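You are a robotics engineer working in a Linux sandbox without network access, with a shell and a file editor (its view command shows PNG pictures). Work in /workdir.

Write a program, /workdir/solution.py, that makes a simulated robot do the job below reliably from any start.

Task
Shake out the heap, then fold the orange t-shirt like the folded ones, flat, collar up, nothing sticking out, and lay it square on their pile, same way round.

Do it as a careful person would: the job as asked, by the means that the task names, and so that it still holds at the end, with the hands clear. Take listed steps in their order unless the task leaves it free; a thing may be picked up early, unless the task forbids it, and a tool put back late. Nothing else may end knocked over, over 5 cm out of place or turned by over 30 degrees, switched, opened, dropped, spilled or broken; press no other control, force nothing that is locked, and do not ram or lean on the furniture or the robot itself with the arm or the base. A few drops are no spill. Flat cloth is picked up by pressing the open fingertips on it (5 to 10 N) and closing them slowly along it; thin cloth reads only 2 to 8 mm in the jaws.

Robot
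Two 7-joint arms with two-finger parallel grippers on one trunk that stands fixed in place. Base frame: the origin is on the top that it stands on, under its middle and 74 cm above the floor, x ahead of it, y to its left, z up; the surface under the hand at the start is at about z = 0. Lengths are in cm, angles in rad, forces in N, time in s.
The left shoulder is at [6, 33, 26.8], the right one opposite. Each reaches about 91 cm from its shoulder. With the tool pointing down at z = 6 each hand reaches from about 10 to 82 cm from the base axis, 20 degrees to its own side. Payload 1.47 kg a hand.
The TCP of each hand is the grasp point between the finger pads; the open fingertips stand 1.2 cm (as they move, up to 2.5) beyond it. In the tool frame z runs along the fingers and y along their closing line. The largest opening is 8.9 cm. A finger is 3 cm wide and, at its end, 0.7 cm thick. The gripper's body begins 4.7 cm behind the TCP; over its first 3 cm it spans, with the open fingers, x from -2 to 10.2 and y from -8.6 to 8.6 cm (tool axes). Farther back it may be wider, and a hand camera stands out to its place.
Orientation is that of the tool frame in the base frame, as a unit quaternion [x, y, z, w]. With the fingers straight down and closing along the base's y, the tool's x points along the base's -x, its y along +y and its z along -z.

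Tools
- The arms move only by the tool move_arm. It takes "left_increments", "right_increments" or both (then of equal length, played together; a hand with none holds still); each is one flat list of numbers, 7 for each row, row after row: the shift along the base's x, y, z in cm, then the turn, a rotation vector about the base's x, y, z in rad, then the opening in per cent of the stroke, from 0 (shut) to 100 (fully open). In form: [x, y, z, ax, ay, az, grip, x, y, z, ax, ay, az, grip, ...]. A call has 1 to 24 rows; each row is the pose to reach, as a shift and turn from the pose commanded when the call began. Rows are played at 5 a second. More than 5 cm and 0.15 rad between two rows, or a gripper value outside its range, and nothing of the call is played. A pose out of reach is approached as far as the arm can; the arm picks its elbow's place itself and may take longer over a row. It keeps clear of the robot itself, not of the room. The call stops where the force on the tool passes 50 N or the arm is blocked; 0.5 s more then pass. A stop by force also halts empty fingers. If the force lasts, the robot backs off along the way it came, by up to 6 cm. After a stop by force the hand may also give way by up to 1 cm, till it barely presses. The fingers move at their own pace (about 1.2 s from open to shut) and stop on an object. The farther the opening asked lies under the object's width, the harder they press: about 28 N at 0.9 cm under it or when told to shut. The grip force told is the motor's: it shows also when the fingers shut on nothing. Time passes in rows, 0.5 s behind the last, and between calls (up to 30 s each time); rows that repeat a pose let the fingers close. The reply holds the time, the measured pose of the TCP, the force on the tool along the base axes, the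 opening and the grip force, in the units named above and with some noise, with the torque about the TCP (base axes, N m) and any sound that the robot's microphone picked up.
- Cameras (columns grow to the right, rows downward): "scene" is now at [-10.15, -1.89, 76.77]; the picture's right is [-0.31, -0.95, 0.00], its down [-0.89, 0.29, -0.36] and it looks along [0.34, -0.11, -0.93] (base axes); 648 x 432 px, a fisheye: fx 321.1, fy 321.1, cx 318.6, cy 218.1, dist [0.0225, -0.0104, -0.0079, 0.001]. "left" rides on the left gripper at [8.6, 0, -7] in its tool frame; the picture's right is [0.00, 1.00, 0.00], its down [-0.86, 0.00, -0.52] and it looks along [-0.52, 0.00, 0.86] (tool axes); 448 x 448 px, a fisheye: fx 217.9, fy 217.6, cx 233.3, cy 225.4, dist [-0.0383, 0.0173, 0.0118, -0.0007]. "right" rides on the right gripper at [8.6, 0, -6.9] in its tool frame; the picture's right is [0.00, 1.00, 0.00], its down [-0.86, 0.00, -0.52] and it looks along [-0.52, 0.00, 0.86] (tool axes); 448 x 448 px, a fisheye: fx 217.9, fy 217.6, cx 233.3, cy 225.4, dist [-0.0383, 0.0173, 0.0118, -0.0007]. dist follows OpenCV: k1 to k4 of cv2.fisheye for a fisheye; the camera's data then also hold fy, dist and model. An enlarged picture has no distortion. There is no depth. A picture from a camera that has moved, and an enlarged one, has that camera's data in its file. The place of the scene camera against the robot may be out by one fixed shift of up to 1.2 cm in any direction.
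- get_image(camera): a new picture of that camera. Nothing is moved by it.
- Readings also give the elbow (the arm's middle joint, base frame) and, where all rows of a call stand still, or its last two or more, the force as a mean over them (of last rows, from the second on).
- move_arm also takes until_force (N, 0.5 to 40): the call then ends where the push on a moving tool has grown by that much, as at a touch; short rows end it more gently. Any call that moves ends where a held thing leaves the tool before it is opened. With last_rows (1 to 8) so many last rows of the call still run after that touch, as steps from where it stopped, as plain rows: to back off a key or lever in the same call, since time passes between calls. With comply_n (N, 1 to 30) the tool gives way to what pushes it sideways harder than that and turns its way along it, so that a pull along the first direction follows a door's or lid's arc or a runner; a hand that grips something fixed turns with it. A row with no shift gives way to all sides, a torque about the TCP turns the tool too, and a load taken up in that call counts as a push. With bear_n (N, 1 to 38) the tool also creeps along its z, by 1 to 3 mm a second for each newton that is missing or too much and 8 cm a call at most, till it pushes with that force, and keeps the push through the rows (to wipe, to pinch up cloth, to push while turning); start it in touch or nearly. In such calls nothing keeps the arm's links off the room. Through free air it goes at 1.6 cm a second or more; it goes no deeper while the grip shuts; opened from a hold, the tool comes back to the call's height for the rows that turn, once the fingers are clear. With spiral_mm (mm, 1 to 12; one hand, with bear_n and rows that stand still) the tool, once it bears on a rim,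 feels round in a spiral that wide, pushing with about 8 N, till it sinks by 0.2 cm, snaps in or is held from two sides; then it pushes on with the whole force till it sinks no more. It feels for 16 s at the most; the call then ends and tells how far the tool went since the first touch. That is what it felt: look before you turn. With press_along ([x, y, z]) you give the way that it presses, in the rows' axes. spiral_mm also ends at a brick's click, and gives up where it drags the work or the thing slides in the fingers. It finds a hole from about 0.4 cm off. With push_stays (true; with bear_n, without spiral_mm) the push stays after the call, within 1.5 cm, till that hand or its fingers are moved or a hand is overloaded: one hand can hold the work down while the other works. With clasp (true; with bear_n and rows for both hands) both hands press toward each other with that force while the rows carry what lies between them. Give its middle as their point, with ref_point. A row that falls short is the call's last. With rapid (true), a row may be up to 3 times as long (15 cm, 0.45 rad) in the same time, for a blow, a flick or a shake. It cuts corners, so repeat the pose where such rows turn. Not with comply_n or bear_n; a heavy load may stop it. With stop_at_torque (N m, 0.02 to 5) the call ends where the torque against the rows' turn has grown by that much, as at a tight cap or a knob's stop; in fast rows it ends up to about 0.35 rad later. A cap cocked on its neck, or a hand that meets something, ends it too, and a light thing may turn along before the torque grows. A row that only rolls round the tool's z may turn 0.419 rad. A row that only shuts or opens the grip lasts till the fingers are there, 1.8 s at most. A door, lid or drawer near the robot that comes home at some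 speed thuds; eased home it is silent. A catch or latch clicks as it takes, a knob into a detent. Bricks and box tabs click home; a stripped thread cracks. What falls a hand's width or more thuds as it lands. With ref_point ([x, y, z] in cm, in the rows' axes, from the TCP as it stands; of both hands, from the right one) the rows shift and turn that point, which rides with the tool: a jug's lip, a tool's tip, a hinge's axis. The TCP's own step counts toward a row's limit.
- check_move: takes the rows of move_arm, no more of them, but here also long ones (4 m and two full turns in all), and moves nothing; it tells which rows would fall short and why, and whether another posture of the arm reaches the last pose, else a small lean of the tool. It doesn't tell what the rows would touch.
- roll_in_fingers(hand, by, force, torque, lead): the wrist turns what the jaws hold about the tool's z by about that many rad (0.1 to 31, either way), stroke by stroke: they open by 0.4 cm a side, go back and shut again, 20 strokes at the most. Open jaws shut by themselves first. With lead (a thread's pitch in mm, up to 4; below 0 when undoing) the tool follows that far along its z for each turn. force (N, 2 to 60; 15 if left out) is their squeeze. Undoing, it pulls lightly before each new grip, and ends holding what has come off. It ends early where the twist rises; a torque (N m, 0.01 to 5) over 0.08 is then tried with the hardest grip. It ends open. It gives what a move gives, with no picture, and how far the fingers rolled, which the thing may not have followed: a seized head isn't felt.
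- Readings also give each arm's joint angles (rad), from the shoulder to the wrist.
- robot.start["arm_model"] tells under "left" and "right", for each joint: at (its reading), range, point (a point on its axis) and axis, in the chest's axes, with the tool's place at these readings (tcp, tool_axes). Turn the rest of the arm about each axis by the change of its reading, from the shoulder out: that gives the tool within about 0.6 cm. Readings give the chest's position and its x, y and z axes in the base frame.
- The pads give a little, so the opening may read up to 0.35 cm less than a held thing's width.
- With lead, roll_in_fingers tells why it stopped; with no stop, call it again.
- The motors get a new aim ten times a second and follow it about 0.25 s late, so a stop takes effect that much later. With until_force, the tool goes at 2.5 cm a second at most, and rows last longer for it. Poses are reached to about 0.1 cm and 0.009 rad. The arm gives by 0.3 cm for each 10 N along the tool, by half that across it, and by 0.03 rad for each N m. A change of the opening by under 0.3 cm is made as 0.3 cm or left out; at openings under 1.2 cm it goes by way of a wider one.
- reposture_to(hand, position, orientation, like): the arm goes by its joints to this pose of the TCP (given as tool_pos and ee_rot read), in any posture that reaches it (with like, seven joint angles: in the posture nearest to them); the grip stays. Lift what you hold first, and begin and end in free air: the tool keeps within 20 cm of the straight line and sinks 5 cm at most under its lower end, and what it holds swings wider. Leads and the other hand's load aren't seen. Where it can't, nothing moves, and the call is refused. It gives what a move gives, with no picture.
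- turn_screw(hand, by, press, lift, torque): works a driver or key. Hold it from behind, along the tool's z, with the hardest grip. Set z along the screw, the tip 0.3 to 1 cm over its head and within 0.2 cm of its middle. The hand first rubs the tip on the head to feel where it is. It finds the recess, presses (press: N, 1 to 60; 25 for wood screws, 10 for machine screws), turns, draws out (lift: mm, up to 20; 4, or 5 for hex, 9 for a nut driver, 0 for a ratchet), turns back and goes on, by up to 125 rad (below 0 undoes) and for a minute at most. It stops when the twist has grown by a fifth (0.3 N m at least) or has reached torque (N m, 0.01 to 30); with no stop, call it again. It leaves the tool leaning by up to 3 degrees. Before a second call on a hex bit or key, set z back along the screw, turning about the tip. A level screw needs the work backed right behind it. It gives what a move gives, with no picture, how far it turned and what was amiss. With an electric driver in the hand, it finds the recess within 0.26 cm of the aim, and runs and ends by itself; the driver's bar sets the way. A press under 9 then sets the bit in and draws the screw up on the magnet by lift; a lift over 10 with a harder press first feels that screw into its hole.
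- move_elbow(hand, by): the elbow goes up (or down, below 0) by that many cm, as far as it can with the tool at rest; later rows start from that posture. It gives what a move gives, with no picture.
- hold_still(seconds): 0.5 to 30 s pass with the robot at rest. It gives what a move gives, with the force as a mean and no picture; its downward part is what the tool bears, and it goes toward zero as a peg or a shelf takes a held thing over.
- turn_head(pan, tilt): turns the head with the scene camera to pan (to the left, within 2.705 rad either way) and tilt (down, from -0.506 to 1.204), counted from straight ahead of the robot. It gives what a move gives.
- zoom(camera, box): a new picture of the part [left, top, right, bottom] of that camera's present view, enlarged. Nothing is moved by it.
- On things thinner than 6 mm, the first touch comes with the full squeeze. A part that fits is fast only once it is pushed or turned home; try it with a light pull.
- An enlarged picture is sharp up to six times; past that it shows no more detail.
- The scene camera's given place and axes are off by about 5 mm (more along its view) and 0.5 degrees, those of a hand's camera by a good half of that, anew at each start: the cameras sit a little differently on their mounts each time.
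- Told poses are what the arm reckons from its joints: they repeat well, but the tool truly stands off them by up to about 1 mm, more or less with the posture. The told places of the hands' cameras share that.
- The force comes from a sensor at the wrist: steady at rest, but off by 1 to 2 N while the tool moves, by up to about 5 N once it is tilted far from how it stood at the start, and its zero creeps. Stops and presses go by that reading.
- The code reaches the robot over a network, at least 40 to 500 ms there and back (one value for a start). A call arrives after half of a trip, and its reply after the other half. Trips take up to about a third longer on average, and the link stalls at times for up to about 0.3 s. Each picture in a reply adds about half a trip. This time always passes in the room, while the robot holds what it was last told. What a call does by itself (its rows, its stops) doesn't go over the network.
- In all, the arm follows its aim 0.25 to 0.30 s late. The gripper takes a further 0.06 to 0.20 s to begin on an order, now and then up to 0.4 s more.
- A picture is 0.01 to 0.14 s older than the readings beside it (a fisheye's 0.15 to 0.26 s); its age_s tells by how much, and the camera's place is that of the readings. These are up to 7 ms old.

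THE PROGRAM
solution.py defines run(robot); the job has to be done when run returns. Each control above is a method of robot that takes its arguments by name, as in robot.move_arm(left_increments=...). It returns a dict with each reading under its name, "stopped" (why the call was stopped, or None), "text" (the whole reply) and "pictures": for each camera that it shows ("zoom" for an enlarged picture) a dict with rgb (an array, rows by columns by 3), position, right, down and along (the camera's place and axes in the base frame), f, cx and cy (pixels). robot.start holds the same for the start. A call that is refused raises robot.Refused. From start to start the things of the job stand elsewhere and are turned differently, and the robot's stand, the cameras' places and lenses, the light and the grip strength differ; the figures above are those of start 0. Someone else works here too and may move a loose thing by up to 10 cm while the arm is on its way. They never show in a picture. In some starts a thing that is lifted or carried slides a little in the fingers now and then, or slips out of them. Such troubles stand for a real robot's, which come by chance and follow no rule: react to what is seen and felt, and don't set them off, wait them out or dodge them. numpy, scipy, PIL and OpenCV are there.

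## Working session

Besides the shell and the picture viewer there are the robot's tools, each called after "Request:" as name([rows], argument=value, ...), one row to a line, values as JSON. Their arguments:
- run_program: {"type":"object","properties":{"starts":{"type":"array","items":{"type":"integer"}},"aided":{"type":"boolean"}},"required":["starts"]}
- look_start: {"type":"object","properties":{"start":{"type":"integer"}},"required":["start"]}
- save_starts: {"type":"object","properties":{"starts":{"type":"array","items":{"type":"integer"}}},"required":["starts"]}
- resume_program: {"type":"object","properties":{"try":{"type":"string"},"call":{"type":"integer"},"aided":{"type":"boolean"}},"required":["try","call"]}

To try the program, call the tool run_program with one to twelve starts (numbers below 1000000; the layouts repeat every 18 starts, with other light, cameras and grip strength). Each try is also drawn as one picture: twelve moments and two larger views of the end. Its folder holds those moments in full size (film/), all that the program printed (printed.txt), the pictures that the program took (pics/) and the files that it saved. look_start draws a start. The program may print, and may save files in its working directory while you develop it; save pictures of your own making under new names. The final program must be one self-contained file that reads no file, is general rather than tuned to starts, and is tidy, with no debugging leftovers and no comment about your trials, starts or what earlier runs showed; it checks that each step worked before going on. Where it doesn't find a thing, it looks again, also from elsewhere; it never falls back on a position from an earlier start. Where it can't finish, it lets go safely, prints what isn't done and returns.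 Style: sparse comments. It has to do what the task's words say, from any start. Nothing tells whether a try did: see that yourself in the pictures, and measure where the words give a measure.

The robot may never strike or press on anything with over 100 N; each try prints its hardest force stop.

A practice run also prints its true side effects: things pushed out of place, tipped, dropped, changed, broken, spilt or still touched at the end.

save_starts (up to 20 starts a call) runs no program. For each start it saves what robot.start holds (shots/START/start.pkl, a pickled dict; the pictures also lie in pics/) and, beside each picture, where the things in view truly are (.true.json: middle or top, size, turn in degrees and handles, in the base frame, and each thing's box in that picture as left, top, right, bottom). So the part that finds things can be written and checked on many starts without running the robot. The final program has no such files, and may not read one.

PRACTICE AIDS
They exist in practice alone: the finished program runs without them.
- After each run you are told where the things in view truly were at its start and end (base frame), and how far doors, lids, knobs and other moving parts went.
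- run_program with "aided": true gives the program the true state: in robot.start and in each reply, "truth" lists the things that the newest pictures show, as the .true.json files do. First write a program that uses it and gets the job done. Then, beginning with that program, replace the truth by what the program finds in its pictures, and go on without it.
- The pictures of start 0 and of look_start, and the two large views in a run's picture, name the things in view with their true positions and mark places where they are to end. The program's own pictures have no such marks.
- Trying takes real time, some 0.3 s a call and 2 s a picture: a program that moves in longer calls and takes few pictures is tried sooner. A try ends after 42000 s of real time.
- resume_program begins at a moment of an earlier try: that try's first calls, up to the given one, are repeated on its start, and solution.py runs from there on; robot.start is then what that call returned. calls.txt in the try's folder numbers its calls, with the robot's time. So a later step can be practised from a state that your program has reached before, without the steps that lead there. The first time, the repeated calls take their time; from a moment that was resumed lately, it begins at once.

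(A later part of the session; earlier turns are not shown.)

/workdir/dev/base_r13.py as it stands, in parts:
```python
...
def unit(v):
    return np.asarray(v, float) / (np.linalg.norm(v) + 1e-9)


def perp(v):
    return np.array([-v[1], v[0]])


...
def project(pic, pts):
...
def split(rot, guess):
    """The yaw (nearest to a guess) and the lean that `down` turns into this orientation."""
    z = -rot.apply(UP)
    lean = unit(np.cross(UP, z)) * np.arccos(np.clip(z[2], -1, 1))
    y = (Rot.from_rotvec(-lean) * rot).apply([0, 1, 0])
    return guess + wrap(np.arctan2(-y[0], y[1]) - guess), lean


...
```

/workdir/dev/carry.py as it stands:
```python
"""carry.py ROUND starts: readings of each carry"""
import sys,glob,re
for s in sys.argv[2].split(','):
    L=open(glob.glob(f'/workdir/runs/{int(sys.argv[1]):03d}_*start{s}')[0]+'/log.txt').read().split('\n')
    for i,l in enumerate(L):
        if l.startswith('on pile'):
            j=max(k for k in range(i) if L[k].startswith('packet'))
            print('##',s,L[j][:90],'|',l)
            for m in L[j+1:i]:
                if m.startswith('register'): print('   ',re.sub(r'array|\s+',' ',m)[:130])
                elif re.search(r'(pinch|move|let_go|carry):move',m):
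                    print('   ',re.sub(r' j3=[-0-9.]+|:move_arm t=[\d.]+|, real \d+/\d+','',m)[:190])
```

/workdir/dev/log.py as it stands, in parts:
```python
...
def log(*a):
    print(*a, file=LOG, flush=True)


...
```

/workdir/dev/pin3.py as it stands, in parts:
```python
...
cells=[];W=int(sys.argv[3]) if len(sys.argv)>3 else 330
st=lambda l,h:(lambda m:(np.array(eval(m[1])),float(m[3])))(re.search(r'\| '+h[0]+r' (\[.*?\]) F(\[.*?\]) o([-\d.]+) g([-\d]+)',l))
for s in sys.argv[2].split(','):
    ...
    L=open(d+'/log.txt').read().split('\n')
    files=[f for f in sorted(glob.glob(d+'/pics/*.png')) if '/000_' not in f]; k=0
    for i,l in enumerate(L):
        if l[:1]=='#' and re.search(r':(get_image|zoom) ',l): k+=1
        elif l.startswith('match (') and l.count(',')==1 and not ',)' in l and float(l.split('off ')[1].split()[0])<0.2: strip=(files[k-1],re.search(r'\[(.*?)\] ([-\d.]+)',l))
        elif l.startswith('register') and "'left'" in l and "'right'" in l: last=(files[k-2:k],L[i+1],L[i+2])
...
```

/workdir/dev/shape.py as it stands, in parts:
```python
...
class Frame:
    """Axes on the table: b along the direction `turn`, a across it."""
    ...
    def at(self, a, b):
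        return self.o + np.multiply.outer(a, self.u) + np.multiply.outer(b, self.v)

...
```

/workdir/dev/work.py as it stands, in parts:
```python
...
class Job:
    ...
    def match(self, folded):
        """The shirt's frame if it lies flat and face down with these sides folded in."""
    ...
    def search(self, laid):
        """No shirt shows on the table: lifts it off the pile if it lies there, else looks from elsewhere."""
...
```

View /workdir/pics/m.png

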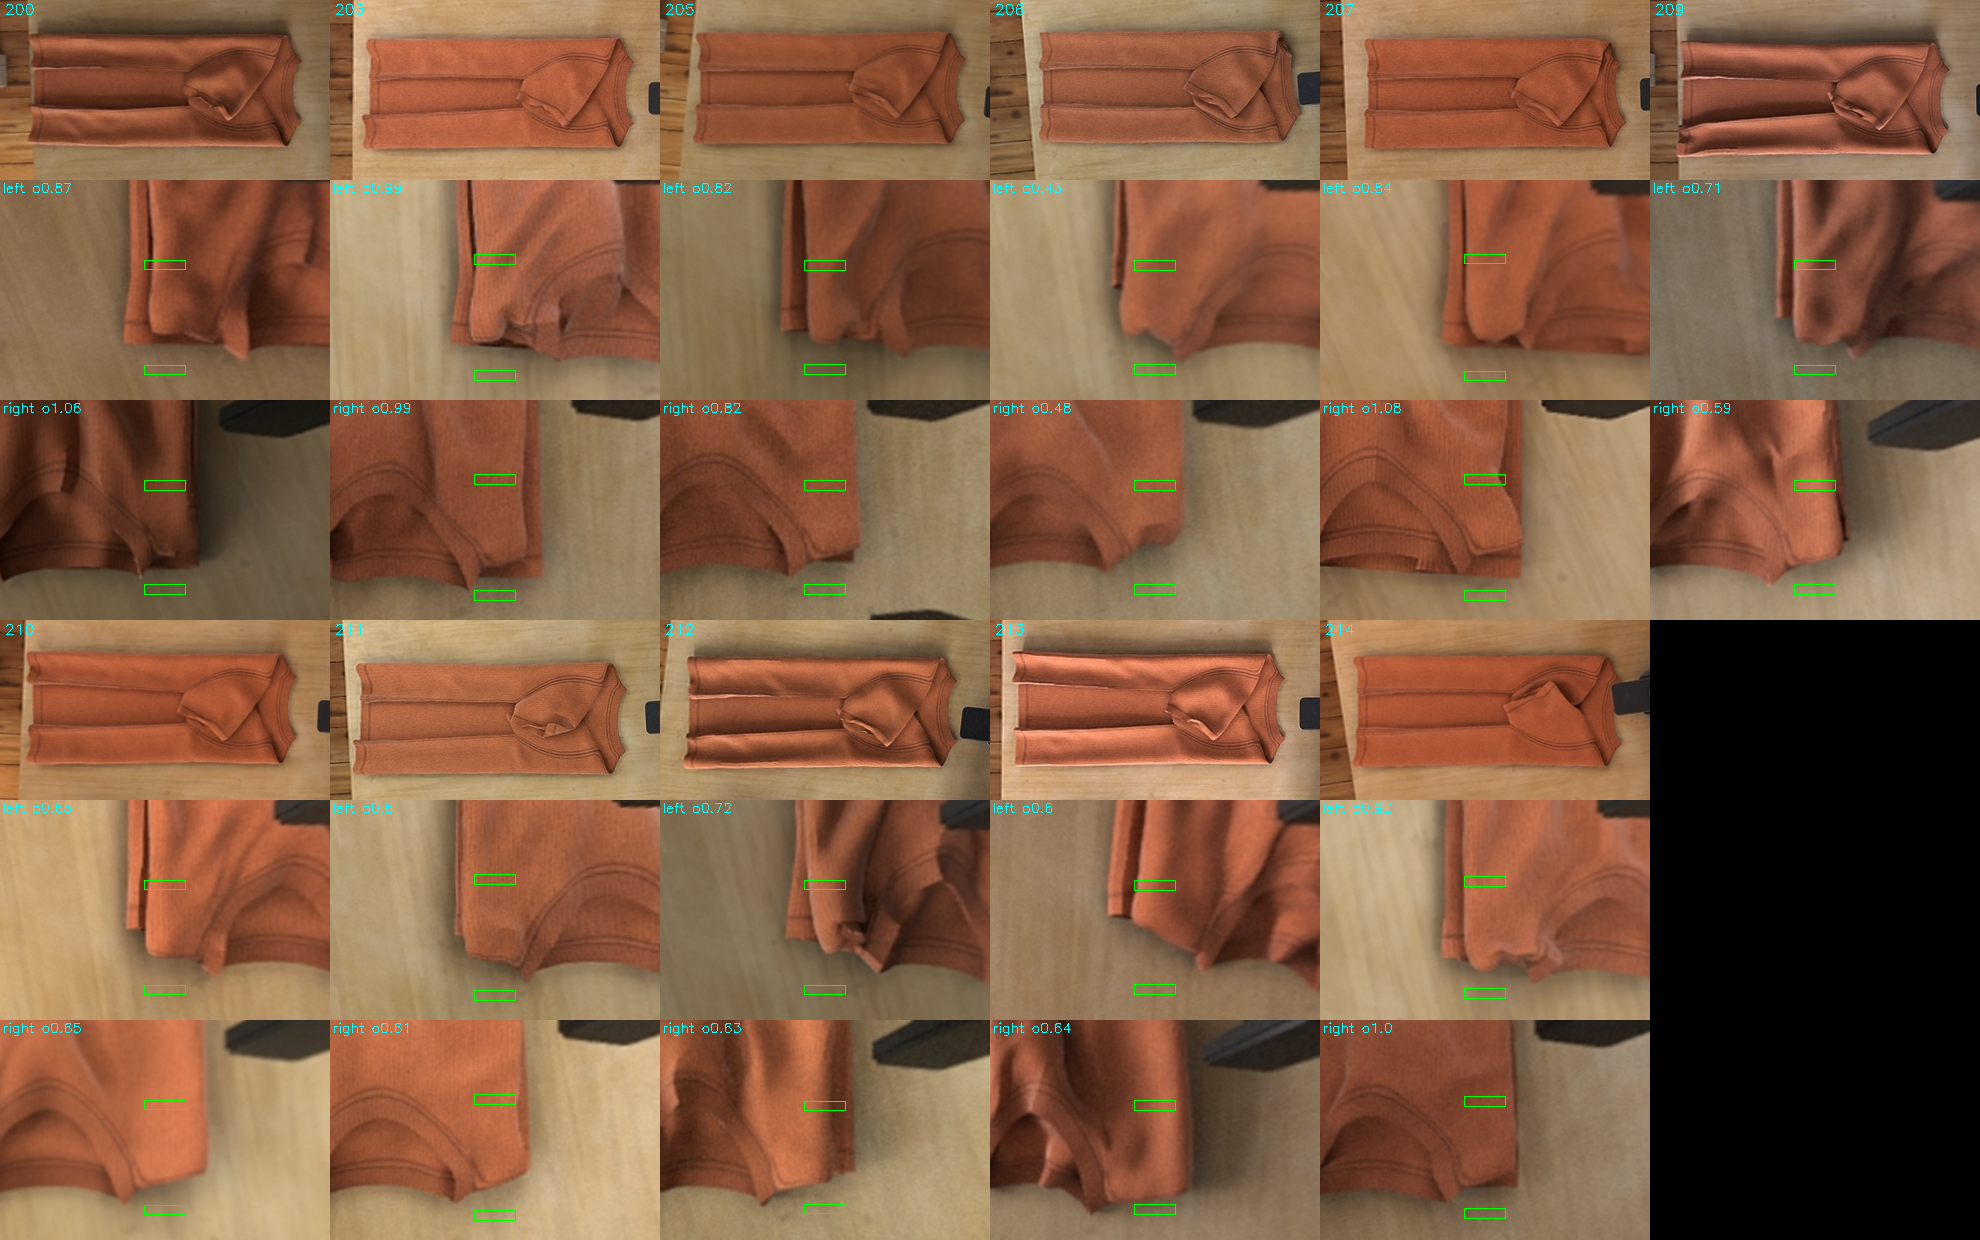

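```bash
cd /workdir && cat > dev/pin4.py <<'EOF'
"""pin4.py ROUND starts [W]: finger placement at each half-fold pinch"""
import sys,json,glob,cv2,re,numpy as np
sys.path.insert(0,'/workdir'); import solution as S
def load(f):
    p=json.load(open(f[:-4]+'.json')); p['rgb']=cv2.imread(f)[...,::-1].copy(); return p
cells=[];W=int(sys.argv[3]) if len(sys.argv)>3 else 280
st=lambda l,h:(lambda m:(np.array(eval(m[1])),float(m[3])))(re.search(r'\| '+h[0]+r' (\[.*?\]) F(\[.*?\]) o([-\d.]+) g([-\d]+)',l))
for s in sys.argv[2].split(','):
    d=glob.glob(f'/workdir/runs/{int(sys.argv[1]):03d}_*start{s}')[0]
    L=open(d+'/log.txt').read().split('\n')
    files=[f for f in sorted(glob.glob(d+'/pics/*.png')) if '/000_' not in f]; k=0; half=False
    for i,l in enumerate(L):
        if l[:1]=='#' and re.search(r':(get_image|zoom) ',l): k+=1
        elif l.startswith(('match (','packet')): half=bool(re.match(r'match \(-?1, -?1\)',l))
        elif l.startswith('register') and half and 'pinch' in L[i+2]:
            col=[]; print(s,re.sub(r'array|\s+',' ',l)[:120],*[re.sub(r':move_arm t=[\d.]+|, real \d+/\d+','',m)[:140] for m in L[i+1:i+3]],sep='\n   ')
            for f in files[k-2:k]:
                h='left' if 'left' in f else 'right'; p=load(f)
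                y=np.array(p['right']); z=-0.516*np.array(p['down'])+0.857*np.array(p['along'])
                p0,o0=st(L[i+1],h); p1,o1=st(L[i+2],h); tip=p1+2.5*z
                v=S.unit(y[:2]); v*=np.sign(v[0]); u=-S.perp(v); H=W*2//3
                a,b=np.meshgrid(np.linspace(-12,12,W),np.linspace(10,-6,H))
                uv=S.project(p,np.dstack([tip[:2]+a[...,None]*u+b[...,None]*v,np.full(a.shape,0.6)])).astype(np.float32)
                im=cv2.remap(p['rgb'],uv[...,0],uv[...,1],cv2.INTER_CUBIC)[...,::-1].copy()
                px=lambda a,b:(int((a+12)*W/24),int((10-b)*W/24))
                for sg in (1,-1): cv2.rectangle(im,px(-1.5,sg*o0/2),px(1.5,sg*(o0/2+.7)),(0,255,0),1)
                cv2.putText(im,f'{s} {h} o{o1}',(2,12),0,0.45,(255,255,0),1); col.append(im)
            cells.append(np.vstack(col))
n=min(len(cells),2000//W); cells+=[cells[0]*0]*(-len(cells)%n)
cv2.imwrite('/workdir/pics/m.png',np.vstack([np.hstack(cells[i:i+n]) for i in range(0,len(cells),n)]))
EOF
python dev/pin4.py 14 200,201,203,205,206,207,209,210,211,212,213,214 | grep -v register | grep -E 'g(1[0-9]|2[0-9])|^[0-9]' | paste - - | cut -c1-170
```

```text
200	201
   #35 pinch (+6.3) | l [17.0, 6.3, 2.8] F[2, 1, 7] o0.16 g1 j3=1.5 | r [16.8, -9.3, 2.9] F[1, 0, 6] o0.44 g28 j3=0.9  	203
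   #35 pinch (+6.3) | l [14.8, 7.2, 2.9] F[1, -1, 6] o0.44 g6 j3=1.2 | r [15.0, -8.6, 2.9] F[-1, -1, 8] o0.37 g28 j3=0.9  	205
   #34 pinch (+6.4) | l [15.5, 5.8, 2.9] F[2, -1, 8] o0.39 g6 j3=1.5 | r [17.0, -9.4, 2.9] F[1, 0, 7] o0.43 g28 j3=1.0  	206
   #34 pinch (+3.3) | l [13.7, 6.8, 2.8] F[2, -1, 6] o0.0 g20 j3=1.2 | r [12.4, -8.6, 2.9] F[0, 1, 6] o0.36 g28 j3=0.9  	206
   #44 pinch (+3.8) | l [12.8, 7.2, 2.9] F[0, -1, 7] o0.29 g28 j3=1.1 | r [11.8, -8.6, 2.9] F[2, -1, 9] o0.48 g28 j3=0.9  	207
   #36 pinch (+3.5) | l [16.2, 7.7, 2.8] F[1, -1, 8] o0.0 g22 j3=1.2 | r [15.9, -8.0, 2.9] F[0, 0, 8] o0.4 g28 j3=1.2  	207
   #46 pinch (+7.0) | l [14.9, 7.4, 2.9] F[1, -1, 6] o0.2 g28 j3=1.2 | r [15.2, -8.2, 2.9] F[0, 1, 7] o0.68 g8 j3=1.0  	209
   #35 pinch (+6.3) | l [17.9, 7.1, 3.0] F[2, 0, 7] o0.65 g13 j3=1.3 | r [17.8, -8.1, 2.9] F[1, -1, 8] o0.68 g14 j3=1.2  	210
   #35 pinch (+6.4) | l [16.0, 6.5, 2.9] F[1, 0, 6] o0.29 g6 j3=1.3 | r [17.0, -8.6, 2.9] F[1, -1, 7] o0.4 g28 j3=1.2  	211
   #35 pinch (+6.4) | l [16.5, 7.2, 2.9] F[1, -1, 6] o0.32 g28 j3=1.2 | r [15.9, -7.8, 2.9] F[1, 1, 6] o0.67 g9 j3=1.2  	212
   #35 pinch (+6.2) | l [12.4, 6.1, 2.9] F[2, 0, 7] o0.24 g12 j3=1.2 | r [14.5, -9.2, 2.9] F[0, 1, 7] o0.48 g28 j3=0.9  	213
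   #36 pinch (+6.7) | l [15.4, 6.6, 2.8] F[1, 1, 7] o0.24 g12 j3=1.3 | r [15.5, -8.8, 2.9] F[0, 1, 7] o0.48 g27 j3=0.9  	214
   #34 pinch (+6.3) | l [12.3, 9.4, 2.9] F[-1, -1, 6] o0.36 g24 j3=0.7 | r [9.8, -6.1, 2.9] F[1, 1, 6] o0.6 g10 j3=1.2  	
```

View /workdir/pics/m.png

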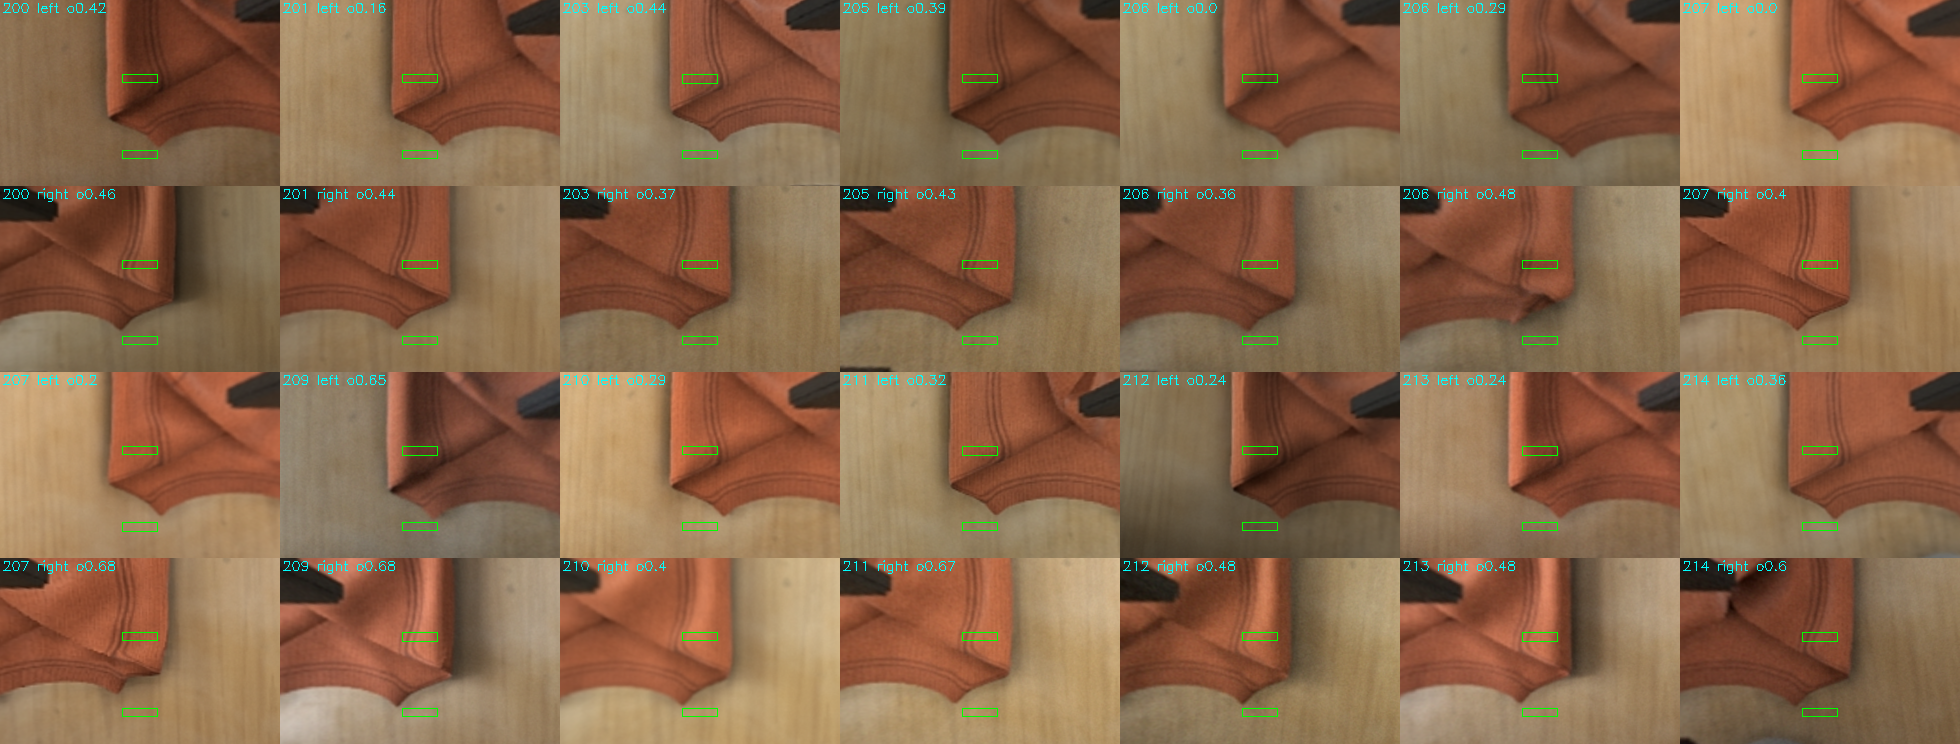

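```bash
cd /workdir && for r in 11 12 13; do ss=$(ls runs | grep "^0${r}_" | sed 's/.*start//' | paste -sd,); echo "round $r"; python dev/pin4.py $r $ss | grep -v register | awk '/^[0-9]/{s=$1;n=0;next}{n++; if(n==2)print s,$0}' | sed -E 's/F\[[^]]*\]//g' | cut -c1-150; done; grep -n "LENGTH - [0-9.]*, 38" dev/work_r1[123].py; grep -n "grip, both" dev/work_r1[123].py
```

```text
round 11
54    #52 pinch (+6.2) | l [11.8, 5.5, 2.9]  o0.35 g8 j3=1.3 | r [11.6, -9.8, 2.8]  o0.26 g8 j3=0.8 
56    #36 pinch (+6.5) | l [18.0, 7.7, 2.9]  o0.47 g28 j3=1.2 | r [17.6, -8.0, 2.9]  o0.47 g8 j3=1.2 
57    #45 pinch (+6.3) | l [18.4, 7.6, 2.9]  o0.43 g7 j3=1.3 | r [18.0, -7.8, 2.9]  o0.63 g11 j3=1.2 
59    #36 pinch (+6.3) | l [15.2, 5.8, 2.9]  o0.4 g6 j3=1.5 | r [15.4, -9.2, 2.9]  o0.68 g8 j3=0.9 
61    #50 pinch (+6.5) | l [19.5, 6.9, 2.8]  o0.4 g7 j3=1.5 | r [20.0, -8.4, 2.9]  o0.44 g28 j3=1.3 
63    #78 pinch (+6.3) | l [60.8, 11.2, 2.9]  o0.0 g22 j3=0.3 | r [61.0, -4.2, 2.7]  o0.32 g7 j3=-0.4 
70    #36 pinch (+3.8) | l [11.2, 5.6, 3.0]  o0.38 g22 j3=1.3 | r [9.3, -9.5, 2.9]  o0.48 g23 j3=0.7 
round 12
22    #89 pinch (+3.7) | l [14.2, 6.5, 2.7]  o0.36 g28 j3=1.2 | r [14.6, -8.2, 2.9]  o0.27 g28 j3=1.0 
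72    #42 pinch (+6.2) | l [12.5, 7.4, 2.9]  o0.51 g28 j3=1.0 | r [12.7, -7.1, 2.9]  o0.31 g6 j3=1.1 
81    #46 pinch (+1.3) | l [18.4, 10.7, 2.5]  o5.83 g1 j3=0.9 | r [16.0, -4.8, 2.5]  o5.83 g0 j3=1.6 
86    #38 pinch (+6.3) | l [12.6, 9.2, 2.9]  o0.33 g23 j3=0.8 | r [14.9, -6.0, 3.0]  o0.69 g8 j3=1.3 
87    #46 pinch (+1.2) | l [16.9, 8.9, 2.5]  o5.81 g1 j3=1.0 | r [16.2, -6.4, 2.5]  o5.87 g1 j3=1.3 
89    #45 pinch (+1.3) | l [17.9, 5.0, 2.5]  o5.88 g1 j3=1.6 | r [18.2, -10.7, 2.5]  o5.8 g2 j3=0.9 
round 13
105    #34 pinch (+6.6) | l [15.3, 7.2, 2.9]  o0.28 g28 j3=1.2 | r [15.2, -8.2, 2.9]  o0.44 g5 j3=1.1 
107    #35 pinch (+6.5) | l [17.0, 4.2, 2.8]  o0.32 g4 j3=1.6 | r [18.0, -11.3, 2.8]  o0.51 g17 j3=0.8 
107    #155 pinch (+3.7) | l [16.2, 7.0, 2.7]  o0.19 g27 j3=1.3 | r [16.6, -8.2, 2.8]  o0.38 g28 j3=0.7 
108    #34 pinch (+6.2) | l [11.7, 7.0, 2.9]  o0.35 g28 j3=1.1 | r [11.4, -8.1, 2.9]  o0.45 g8 j3=0.9 
108    #149 pinch (+4.0) | l [60.7, 4.7, 2.9]  o0.38 g28 j3=0.1 | r [59.7, -10.7, 2.9]  o0.38 g28 j3=0.2 
109    #88 pinch (+4.1) | l [13.0, 7.8, 2.8]  o0.32 g28 j3=1.0 | r [13.3, -7.2, 3.0]  o0.44 g28 j3=1.1 
113    #35 pinch (+6.2) | l [15.4, 7.1, 2.9]  o0.29 g10 j3=1.2 | r [15.5, -8.3, 2.9]  o0.43 g28 j3=1.1 
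113    #171 pinch (+6.2) | l [60.4, 6.9, 2.9]  o0.4 g28 j3=0.1 | r [61.3, -8.2, 2.9]  o0.43 g10 j3=0.1 
115    #34 pinch (+6.4) | l [16.3, 6.8, 2.9]  o0.39 g6 j3=1.3 | r [17.6, -8.1, 2.8]  o0.36 g28 j3=1.2 
115    #164 pinch (+6.4) | l [18.6, 7.4, 2.8]  o0.36 g12 j3=1.5 | r [18.6, -7.9, 2.9]  o0.51 g18 j3=1.3 stops so far: 1, the ha
118    #88 pinch (+3.9) | l [58.6, 3.8, 3.0]  o0.43 g28 j3=0.2 | r [58.7, -12.1, 2.8]  o0.32 g28 j3=0.2 
120    #64 pinch (+3.5) | l [15.0, 6.2, 2.9]  o0.32 g28 j3=1.3 | r [15.1, -9.7, 3.0]  o0.41 g28 j3=0.8 
127    #117 pinch (+6.2) | l [56.5, 7.6, 2.9]  o0.44 g28 j3=0.3 | r [57.0, -8.0, 3.0]  o0.4 g10 j3=-0.2 
130    #189 pinch (+3.4) | l [14.0, 7.4, 2.8]  o0.21 g28 j3=1.1 | r [14.3, -7.6, 3.0]  o0.57 g16 j3=1.1 
dev/work_r11.py:209:        b = next((b for b in np.arange(LENGTH - 5.1, 38, -0.5) if on_table(b) and off_post(b)), 38)
dev/work_r12.py:224:        b = next((b for b in np.arange(LENGTH - 5.1, 38, -0.5) if all(map(free, f.at(both, b + gap / 2)))), 38)
dev/work_r13.py:220:        b = next((b for b in np.arange(LENGTH - 5.1, 38, -0.5) if all(map(free, f.at(both, b + gap / 2)))), 38)
dev/work_r12.py:221:        grip, both = 65, np.array([-8, 8])
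dev/work_r13.py:217:        grip, both = 65, np.array([-8, 8])
```

```bash
cd /workdir && ls runs/014_start214/film runs/014_start214/pics | head -60 | paste -sd' '; python dev/carry.py 14 200,203,205,207,209,210,211,212,213,214 | grep -E '##|carry|#5[5-7] move|#6[5-7] move' | cut -c1-170
```

```text
runs/014_start214/film: 00_0s.png 01_13s.png 02_25s.png 03_45s.png 04_68s.png 05_81s.png 06_100s.png 07_115s.png 08_138s.png 09_164s.png 10_182s.png 11_213s.png  runs/014_start214/pics: 000_left.json 000_left.png 000_right.json 000_right.png 000_scene.json 000_scene.png 005_scene.json 005_scene.png 006_zoom.json 006_zoom.png 008_left.json 008_left.png 010_left.json 010_left.png 013_zoom.json 013_zoom.png 016_left.json 016_left.png 017_right.json 017_right.png 025_zoom.json 025_zoom.png 028_left.json 028_left.png 029_right.json 029_right.png 037_zoom.json 037_zoom.png 039_left.json 039_left.png 041_right.json 041_right.png 049_zoom.json 049_zoom.png 052_right.json 052_right.png 061_zoom.json 061_zoom.png 064_left.json 064_left.png 065_right.json 065_right.png 080_left.json 080_left.png 082_zoom.json
## 200 packet [42.4 -7.5] -0.39 [21.5 24.6] bulge 0.4 dent 0.6 spot [0.1 5.5] D 17.8 | on pile [ 0.4 -0.4] -0.06 beyond [0.5 0.5]
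    #55 move (+3.2) | l [38.3, 50.0, 8.5] F[0, -1, 0] o0.72 g20 | r [33.8, 33.6, 8.9] F[1, 0, 0] o0.91 g21  
    #56 carry (+4.8) | l [31.5, 51.9, 12.1] F[-1, 0, 0] o4.9 g0 | r [27.0, 35.5, 12.5] F[0, 0, 0] o4.83 g0  
## 203 packet [42.6 -6.5] -0.05 [20.2 24.1] bulge 0.5 dent 0.5 spot [-0.   5.5] D 17.5 | on pile [0.2 0.1] -0.01 beyond [0.7 0.2]
    #55 move (+4.0) | l [57.4, 47.4, 25.0] F[-1, -1, -2] o0.92 g24 | r [57.7, 31.8, 25.0] F[0, 0, 1] o0.92 g24  
    #56 move (+2.8) | l [40.6, 47.2, 8.2] F[1, -1, 1] o0.92 g23 | r [40.8, 31.5, 8.4] F[1, 0, 1] o0.88 g24  
    #57 carry (+2.7) | l [33.6, 47.1, 11.6] F[0, 0, -1] o4.83 g0 | r [33.7, 31.4, 11.8] F[0, 0, 0] o4.9 g0  
## 205 packet [43.2 -4.6] -0.06 [20.7 24.5] bulge 0.5 dent 0.6 spot [0.1 5.1] D 17.3 | on pile [-0.   0.1] -0.02 beyond [0.2 0.1]
    #55 move (+3.2) | l [36.2, 46.0, 8.5] F[0, 0, 0] o0.62 g16 | r [38.5, 29.2, 8.9] F[0, 0, 0] o0.62 g23  
    #56 carry (+2.8) | l [32.9, 45.5, 12.0] F[0, 0, 0] o8.03 g0 | r [35.1, 28.9, 12.4] F[0, 0, 0] o8.0 g0  
## 207 packet [43.2 -8.6] -0.43 [20.4 24.5] bulge 0.5 dent 0.5 spot [-0.6  5.9] D 18.1 | on pile [-0.3  0.6] -0.03 beyond [0.5 0.8]
    #65 move (+2.8) | l [50.9, -3.3, 27.6] F[-2, 2, -1] o0.79 g26 | r [44.2, -18.6, 27.6] F[1, 0, 0] o0.97 g27  
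    #66 move (+4.1) | l [58.3, 43.4, 25.2] F[-3, 3, -1] o0.77 g26 | r [53.0, 27.9, 25.1] F[0, 0, 0] o0.97 g27  
    #67 move (+3.3) | l [42.0, 49.1, 7.9] F[1, 0, 2] o0.73 g25 | r [36.6, 33.7, 8.2] F[1, 0, 1] o0.97 g27  
    #68 carry (+2.6) | l [38.7, 50.2, 11.4] F[0, 1, 0] o8.01 g0 | r [33.4, 34.7, 11.7] F[0, 0, 0] o8.01 g0  
## 209 packet [44.4 -7.3] -0.18 [21.  24.8] bulge 0.9 dent 0.9 spot [-0.1  4.5] D 16.9 | on pile [-0.2  0.3] 0.01 beyond [0.2 0.6]
    #55 move (+4.0) | l [57.9, 44.6, 26.6] F[0, 0, -1] o0.65 g18 | r [57.0, 27.6, 26.6] F[2, -2, -1] o0.43 g28  
    #56 move (+3.1) | l [39.4, 45.7, 8.1] F[1, 0, 0] o0.65 g17 | r [38.4, 28.7, 8.4] F[2, -2, 0] o0.43 g28  
    #57 carry (+2.7) | l [32.4, 46.2, 11.6] F[0, 0, 0] o4.87 g0 | r [31.3, 29.2, 11.8] F[1, -1, -1] o4.87 g0  
## 210 packet [43.8 -6.8] -0.17 [21.3 25.9] bulge 0.9 dent 0.9 spot [-0.   4.4] D 17.3 | on pile [0.6 0.3] -0.02 beyond [1.2 0.5]
    #55 move (+4.2) | l [57.4, 45.0, 27.6] F[0, 0, 0] o0.53 g27 | r [56.5, 27.8, 27.6] F[0, -1, 0] o0.4 g28  
    #56 move (+3.5) | l [37.9, 46.0, 8.0] F[1, 0, 1] o0.48 g28 | r [37.0, 28.8, 8.4] F[2, 0, 3] o0.4 g27  
    #57 carry (+2.8) | l [30.9, 46.4, 11.5] F[0, 0, 0] o4.92 g0 | r [30.0, 29.2, 11.8] F[0, -1, 0] o4.84 g0  
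## 211 packet [44.6 -8. ] -0.18 [20.6 25.5] bulge 1.0 dent 0.6 spot [-0.1  4.5] D 17.3 | on pile [-0.5  0.2] -0.01 beyond [0.9 0.3]
    #55 move (+3.8) | l [57.9, 46.4, 26.3] F[0, -1, 0] o0.72 g22 | r [55.3, 30.0, 26.2] F[0, 1, 0] o0.51 g17  
    #56 move (+3.0) | l [39.8, 49.2, 8.0] F[2, 0, 1] o0.72 g22 | r [37.2, 33.0, 8.3] F[1, 0, 1] o0.48 g17  
    #57 carry (+3.5) | l [32.9, 50.3, 11.4] F[0, 0, 0] o4.83 g0 | r [30.2, 34.1, 11.7] F[0, 0, 0] o4.93 g0  
## 212 packet [42.7 -9.1] -0.28 [20.8 24.9] bulge 1.2 dent 0.8 spot [-0.4  5.2] D 17.7 | on pile [-0.5  0.3] -0.04 beyond [0.5 0.4]
    #55 move (+2.5) | l [49.6, -2.6, 29.3] F[0, 0, 0] o0.6 g16 | r [44.9, -19.1, 29.1] F[0, 2, -1] o0.48 g28  
    #56 move (+3.9) | l [56.7, 45.0, 26.8] F[0, 0, 0] o0.57 g28 | r [52.1, 28.8, 26.7] F[0, 2, 0] o0.48 g28  
    #57 move (+3.0) | l [38.8, 50.2, 8.2] F[2, -1, 2] o0.57 g28 | r [34.2, 34.0, 8.4] F[0, 1, 0] o0.48 g28  
    #58 carry (+2.1) | l [38.8, 50.2, 11.6] F[0, 0, 0] o4.44 g0 | r [34.1, 33.9, 11.9] F[-1, 1, 0] o4.47 g0  
## 213 packet [43. -6.] 0.04 [21.4 25.8] bulge 1.8 dent 0.9 spot [0.8 4.4] D 17.3 | on pile [0.2 0.3] -0.02 beyond [0.7 0.4]
    #55 move (+4.3) | l [47.3, 2.6, 29.8] F[0, 1, -1] o0.48 g27 | r [48.2, -14.9, 29.7] F[0, 0, 0] o0.56 g19  
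    #56 move (+4.4) | l [56.4, 46.9, 27.4] F[1, 1, -1] o0.48 g28 | r [58.1, 29.5, 27.4] F[0, 0, 0] o0.52 g18  
    #57 move (+3.7) | l [36.9, 45.2, 8.0] F[1, 0, 1] o0.4 g28 | r [38.6, 27.7, 8.2] F[0, 0, 0] o0.48 g18  
    #58 carry (+2.5) | l [36.9, 45.1, 11.4] F[0, 0, 0] o4.4 g0 | r [38.6, 27.6, 11.7] F[0, 0, 0] o4.4 g0  
## 214 packet [43.6 -6.7] -0.22 [20.6 24.1] bulge 0.5 dent 0.6 spot [0.  4.9] D 16.9 | on pile [-1.4 -1.9] 1.63 beyond [3.4 2.4]
    #55 move (+3.1) | l [35.4, 49.8, 7.8] F[1, 0, 2] o0.76 g22 | r [35.1, 33.5, 8.2] F[2, 0, 2] o0.84 g20  
    #56 carry (+2.8) | l [28.4, 49.9, 11.3] F[0, 0, 0] o4.88 g0 | r [28.1, 33.6, 11.6] F[0, 0, 0] o4.88 g0  
```

```bash
cd /workdir && cat > dev/pack.py <<'EOF'
"""pack.py ROUND starts [W]: each packet seen by the scene camera, and the stack"""
import sys,json,glob,cv2,re,numpy as np
sys.path.insert(0,'/workdir'); import solution as S
def load(f):
    p=json.load(open(f[:-4]+'.json')); p['rgb']=cv2.imread(f)[...,::-1].copy(); return p
cells=[];W=int(sys.argv[3]) if len(sys.argv)>3 else 300
for s in sys.argv[2].split(','):
    d=glob.glob(f'/workdir/runs/{int(sys.argv[1]):03d}_*start{s}')[0]
    L=open(d+'/log.txt').read().split('\n')
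    files=[f for f in sorted(glob.glob(d+'/pics/*.png')) if '/000_' not in f]; k=0
    for i,l in enumerate(L):
        if l[:1]=='#' and re.search(r':(get_image|zoom) ',l): k+=1
        elif l.startswith('packet'):
            m=re.search(r'\[(.*?)\] ([-\d.]+)',l); F=S.Frame(np.array(m[1].split(),float),float(m[2])); p=load(files[k-1])
            a,b=np.meshgrid(np.linspace(-16,16,W),np.linspace(16,-16,W))
            uv=S.project(p,np.dstack([F.at(a,b),np.full(a.shape,5.5 if L[i-1].startswith('on pile') else 0.5)])).astype(np.float32)
            im=cv2.remap(p['rgb'],uv[...,0],uv[...,1],cv2.INTER_CUBIC)[...,::-1].copy()
            cv2.putText(im,s,(4,14),0,0.5,(255,255,0),1); cells.append(im)
n=min(len(cells),2000//W); cells+=[cells[0]*0]*(-len(cells)%n)
cv2.imwrite('/workdir/pics/m.png',np.vstack([np.hstack(cells[i:i+n]) for i in range(0,len(cells),n)]))
EOF
python dev/pack.py 14 213,212,200,210,203,205,209,207 330
```

```text
(no output)
```

View /workdir/pics/m.png

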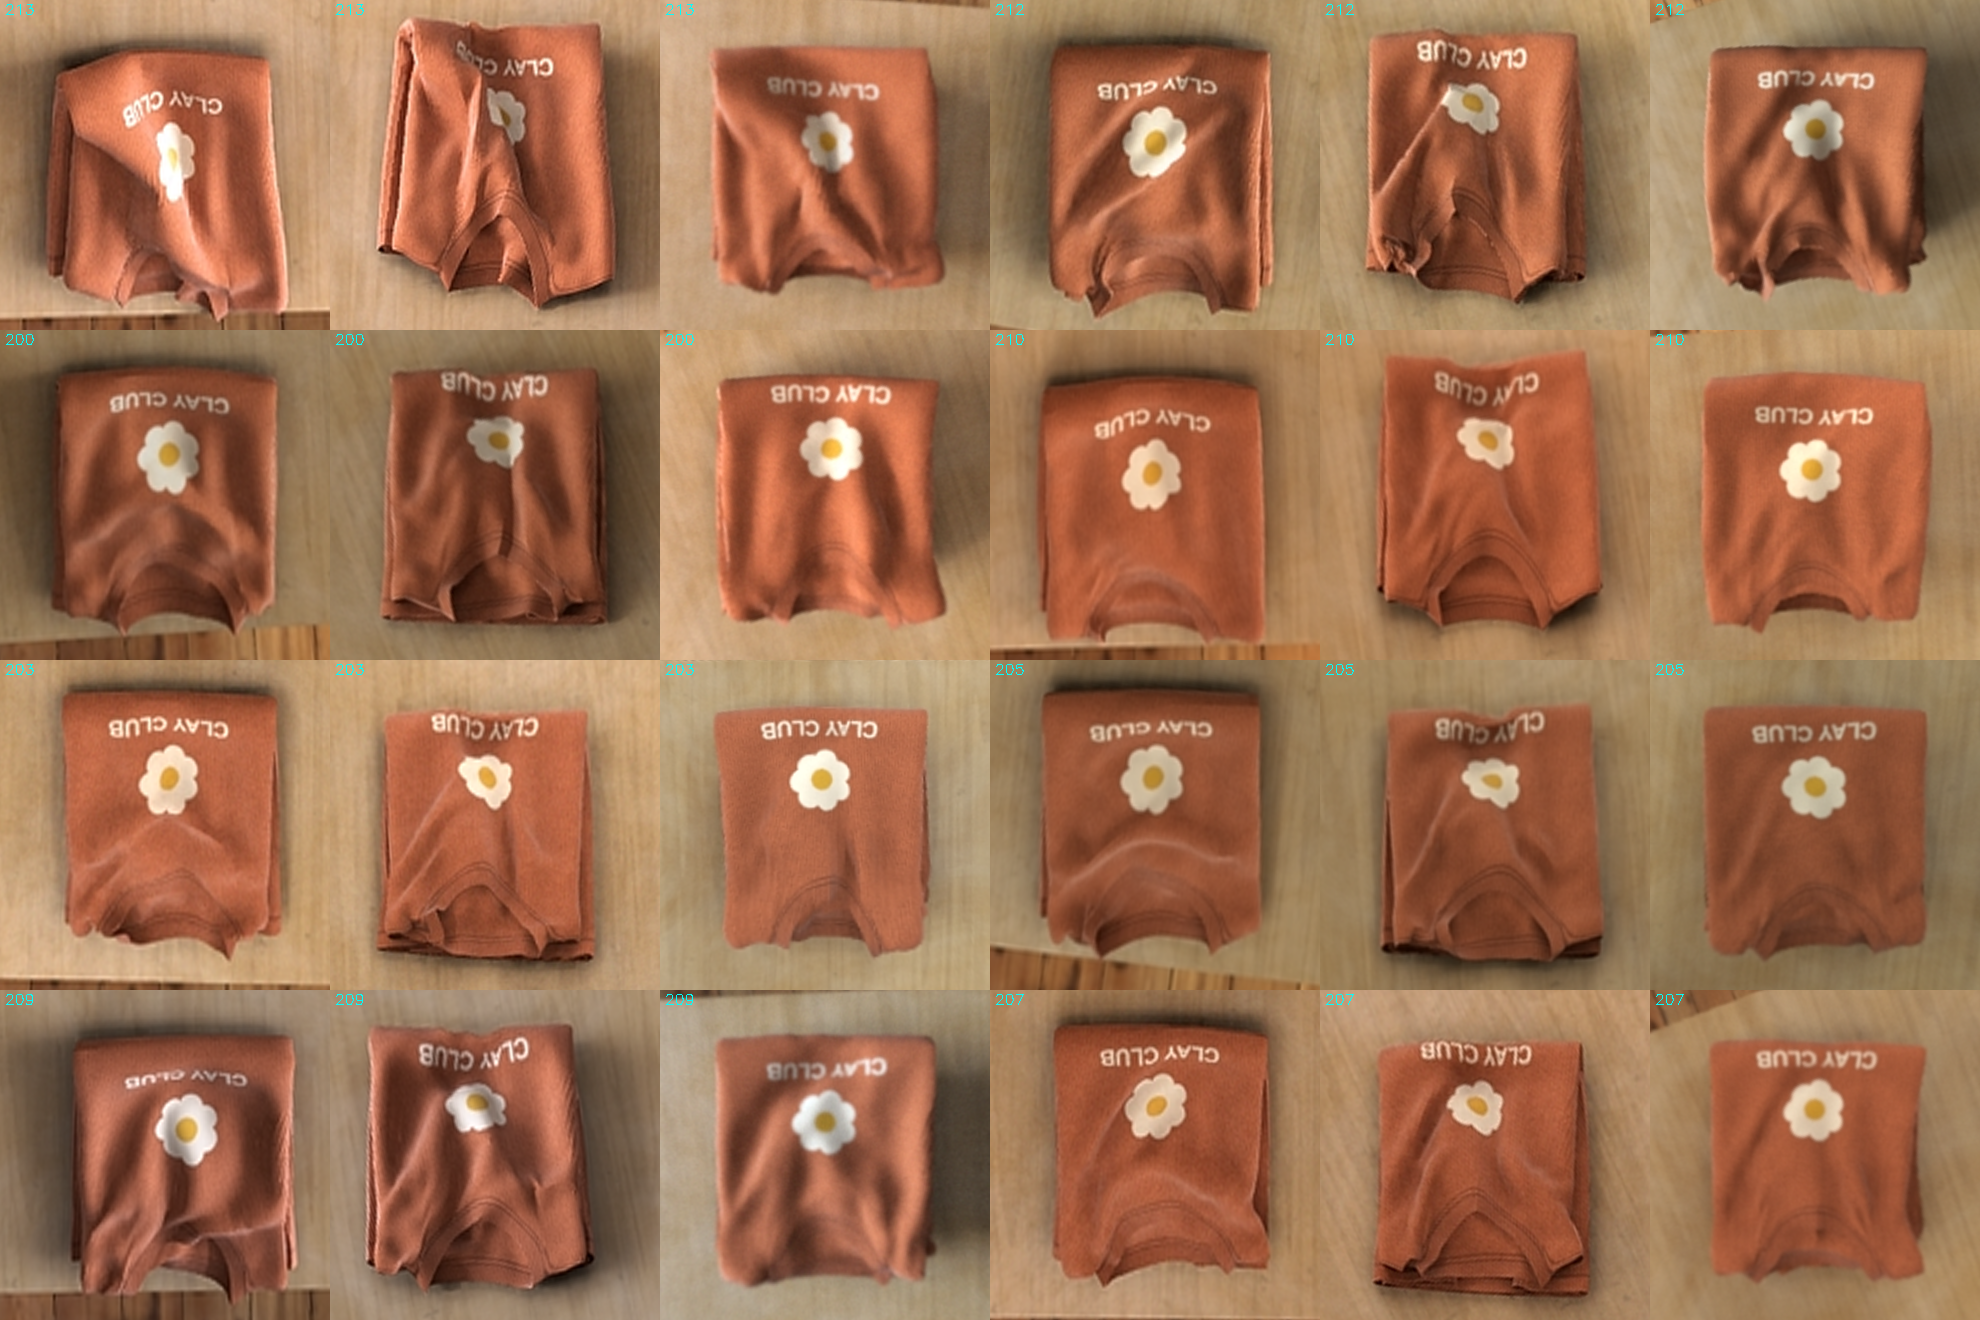

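```bash
cd /workdir && cat > dev/lays.py <<'EOF'
"""lays.py ROUND starts [W]: accepted lay-outs after a shake, and the side folds that followed"""
import sys,json,glob,cv2,re,numpy as np
sys.path.insert(0,'/workdir'); import solution as S
def load(f):
    p=json.load(open(f[:-4]+'.json')); p['rgb']=cv2.imread(f)[...,::-1].copy(); return p
cells=[];W=int(sys.argv[3]) if len(sys.argv)>3 else 330
for s in sys.argv[2].split(','):
    d=glob.glob(f'/workdir/runs/{int(sys.argv[1]):03d}_*start{s}')[0]
    L=open(d+'/log.txt').read().split('\n')
    files=[f for f in sorted(glob.glob(d+'/pics/*.png')) if '/000_' not in f]; k=0; shaken=False; seq=[]
    for i,l in enumerate(L):
        if l[:1]=='#' and re.search(r':(get_image|zoom) ',l): k+=1
        elif l.startswith('span'): shaken=True
        elif l.startswith('match') and shaken and L[i-1].startswith('look'):
            m=re.match(r'match \((.*?)\) \[(.*?)\] ([-\d.]+)',l); n=len(re.findall('1',m[1]))
            seq=seq[:n]+[(files[k-1],S.Frame(np.array(m[2].split(),float),float(m[3])))]
            if len(seq)==3:
                for f,F in seq:
                    p=load(f); a,b=np.meshgrid(np.linspace(-31,31,W),np.linspace(55,-5,W))
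                    uv=S.project(p,np.dstack([F.at(a,b),np.full(a.shape,0.4)])).astype(np.float32)
                    im=cv2.remap(p['rgb'],uv[...,0],uv[...,1],cv2.INTER_CUBIC)[...,::-1].copy()
                    cv2.putText(im,s,(4,14),0,0.5,(255,255,0),1); cells.append(im)
                seq=[]
n=min(len(cells),2000//W); cells+=[cells[0]*0]*(-len(cells)%n)
cv2.imwrite('/workdir/pics/m.png',np.vstack([np.hstack(cells[i:i+n]) for i in range(0,len(cells),n)]))
EOF
python dev/lays.py 13 109,127,130,118,107,108,113,115,120 330
```

```text
(no output)
```

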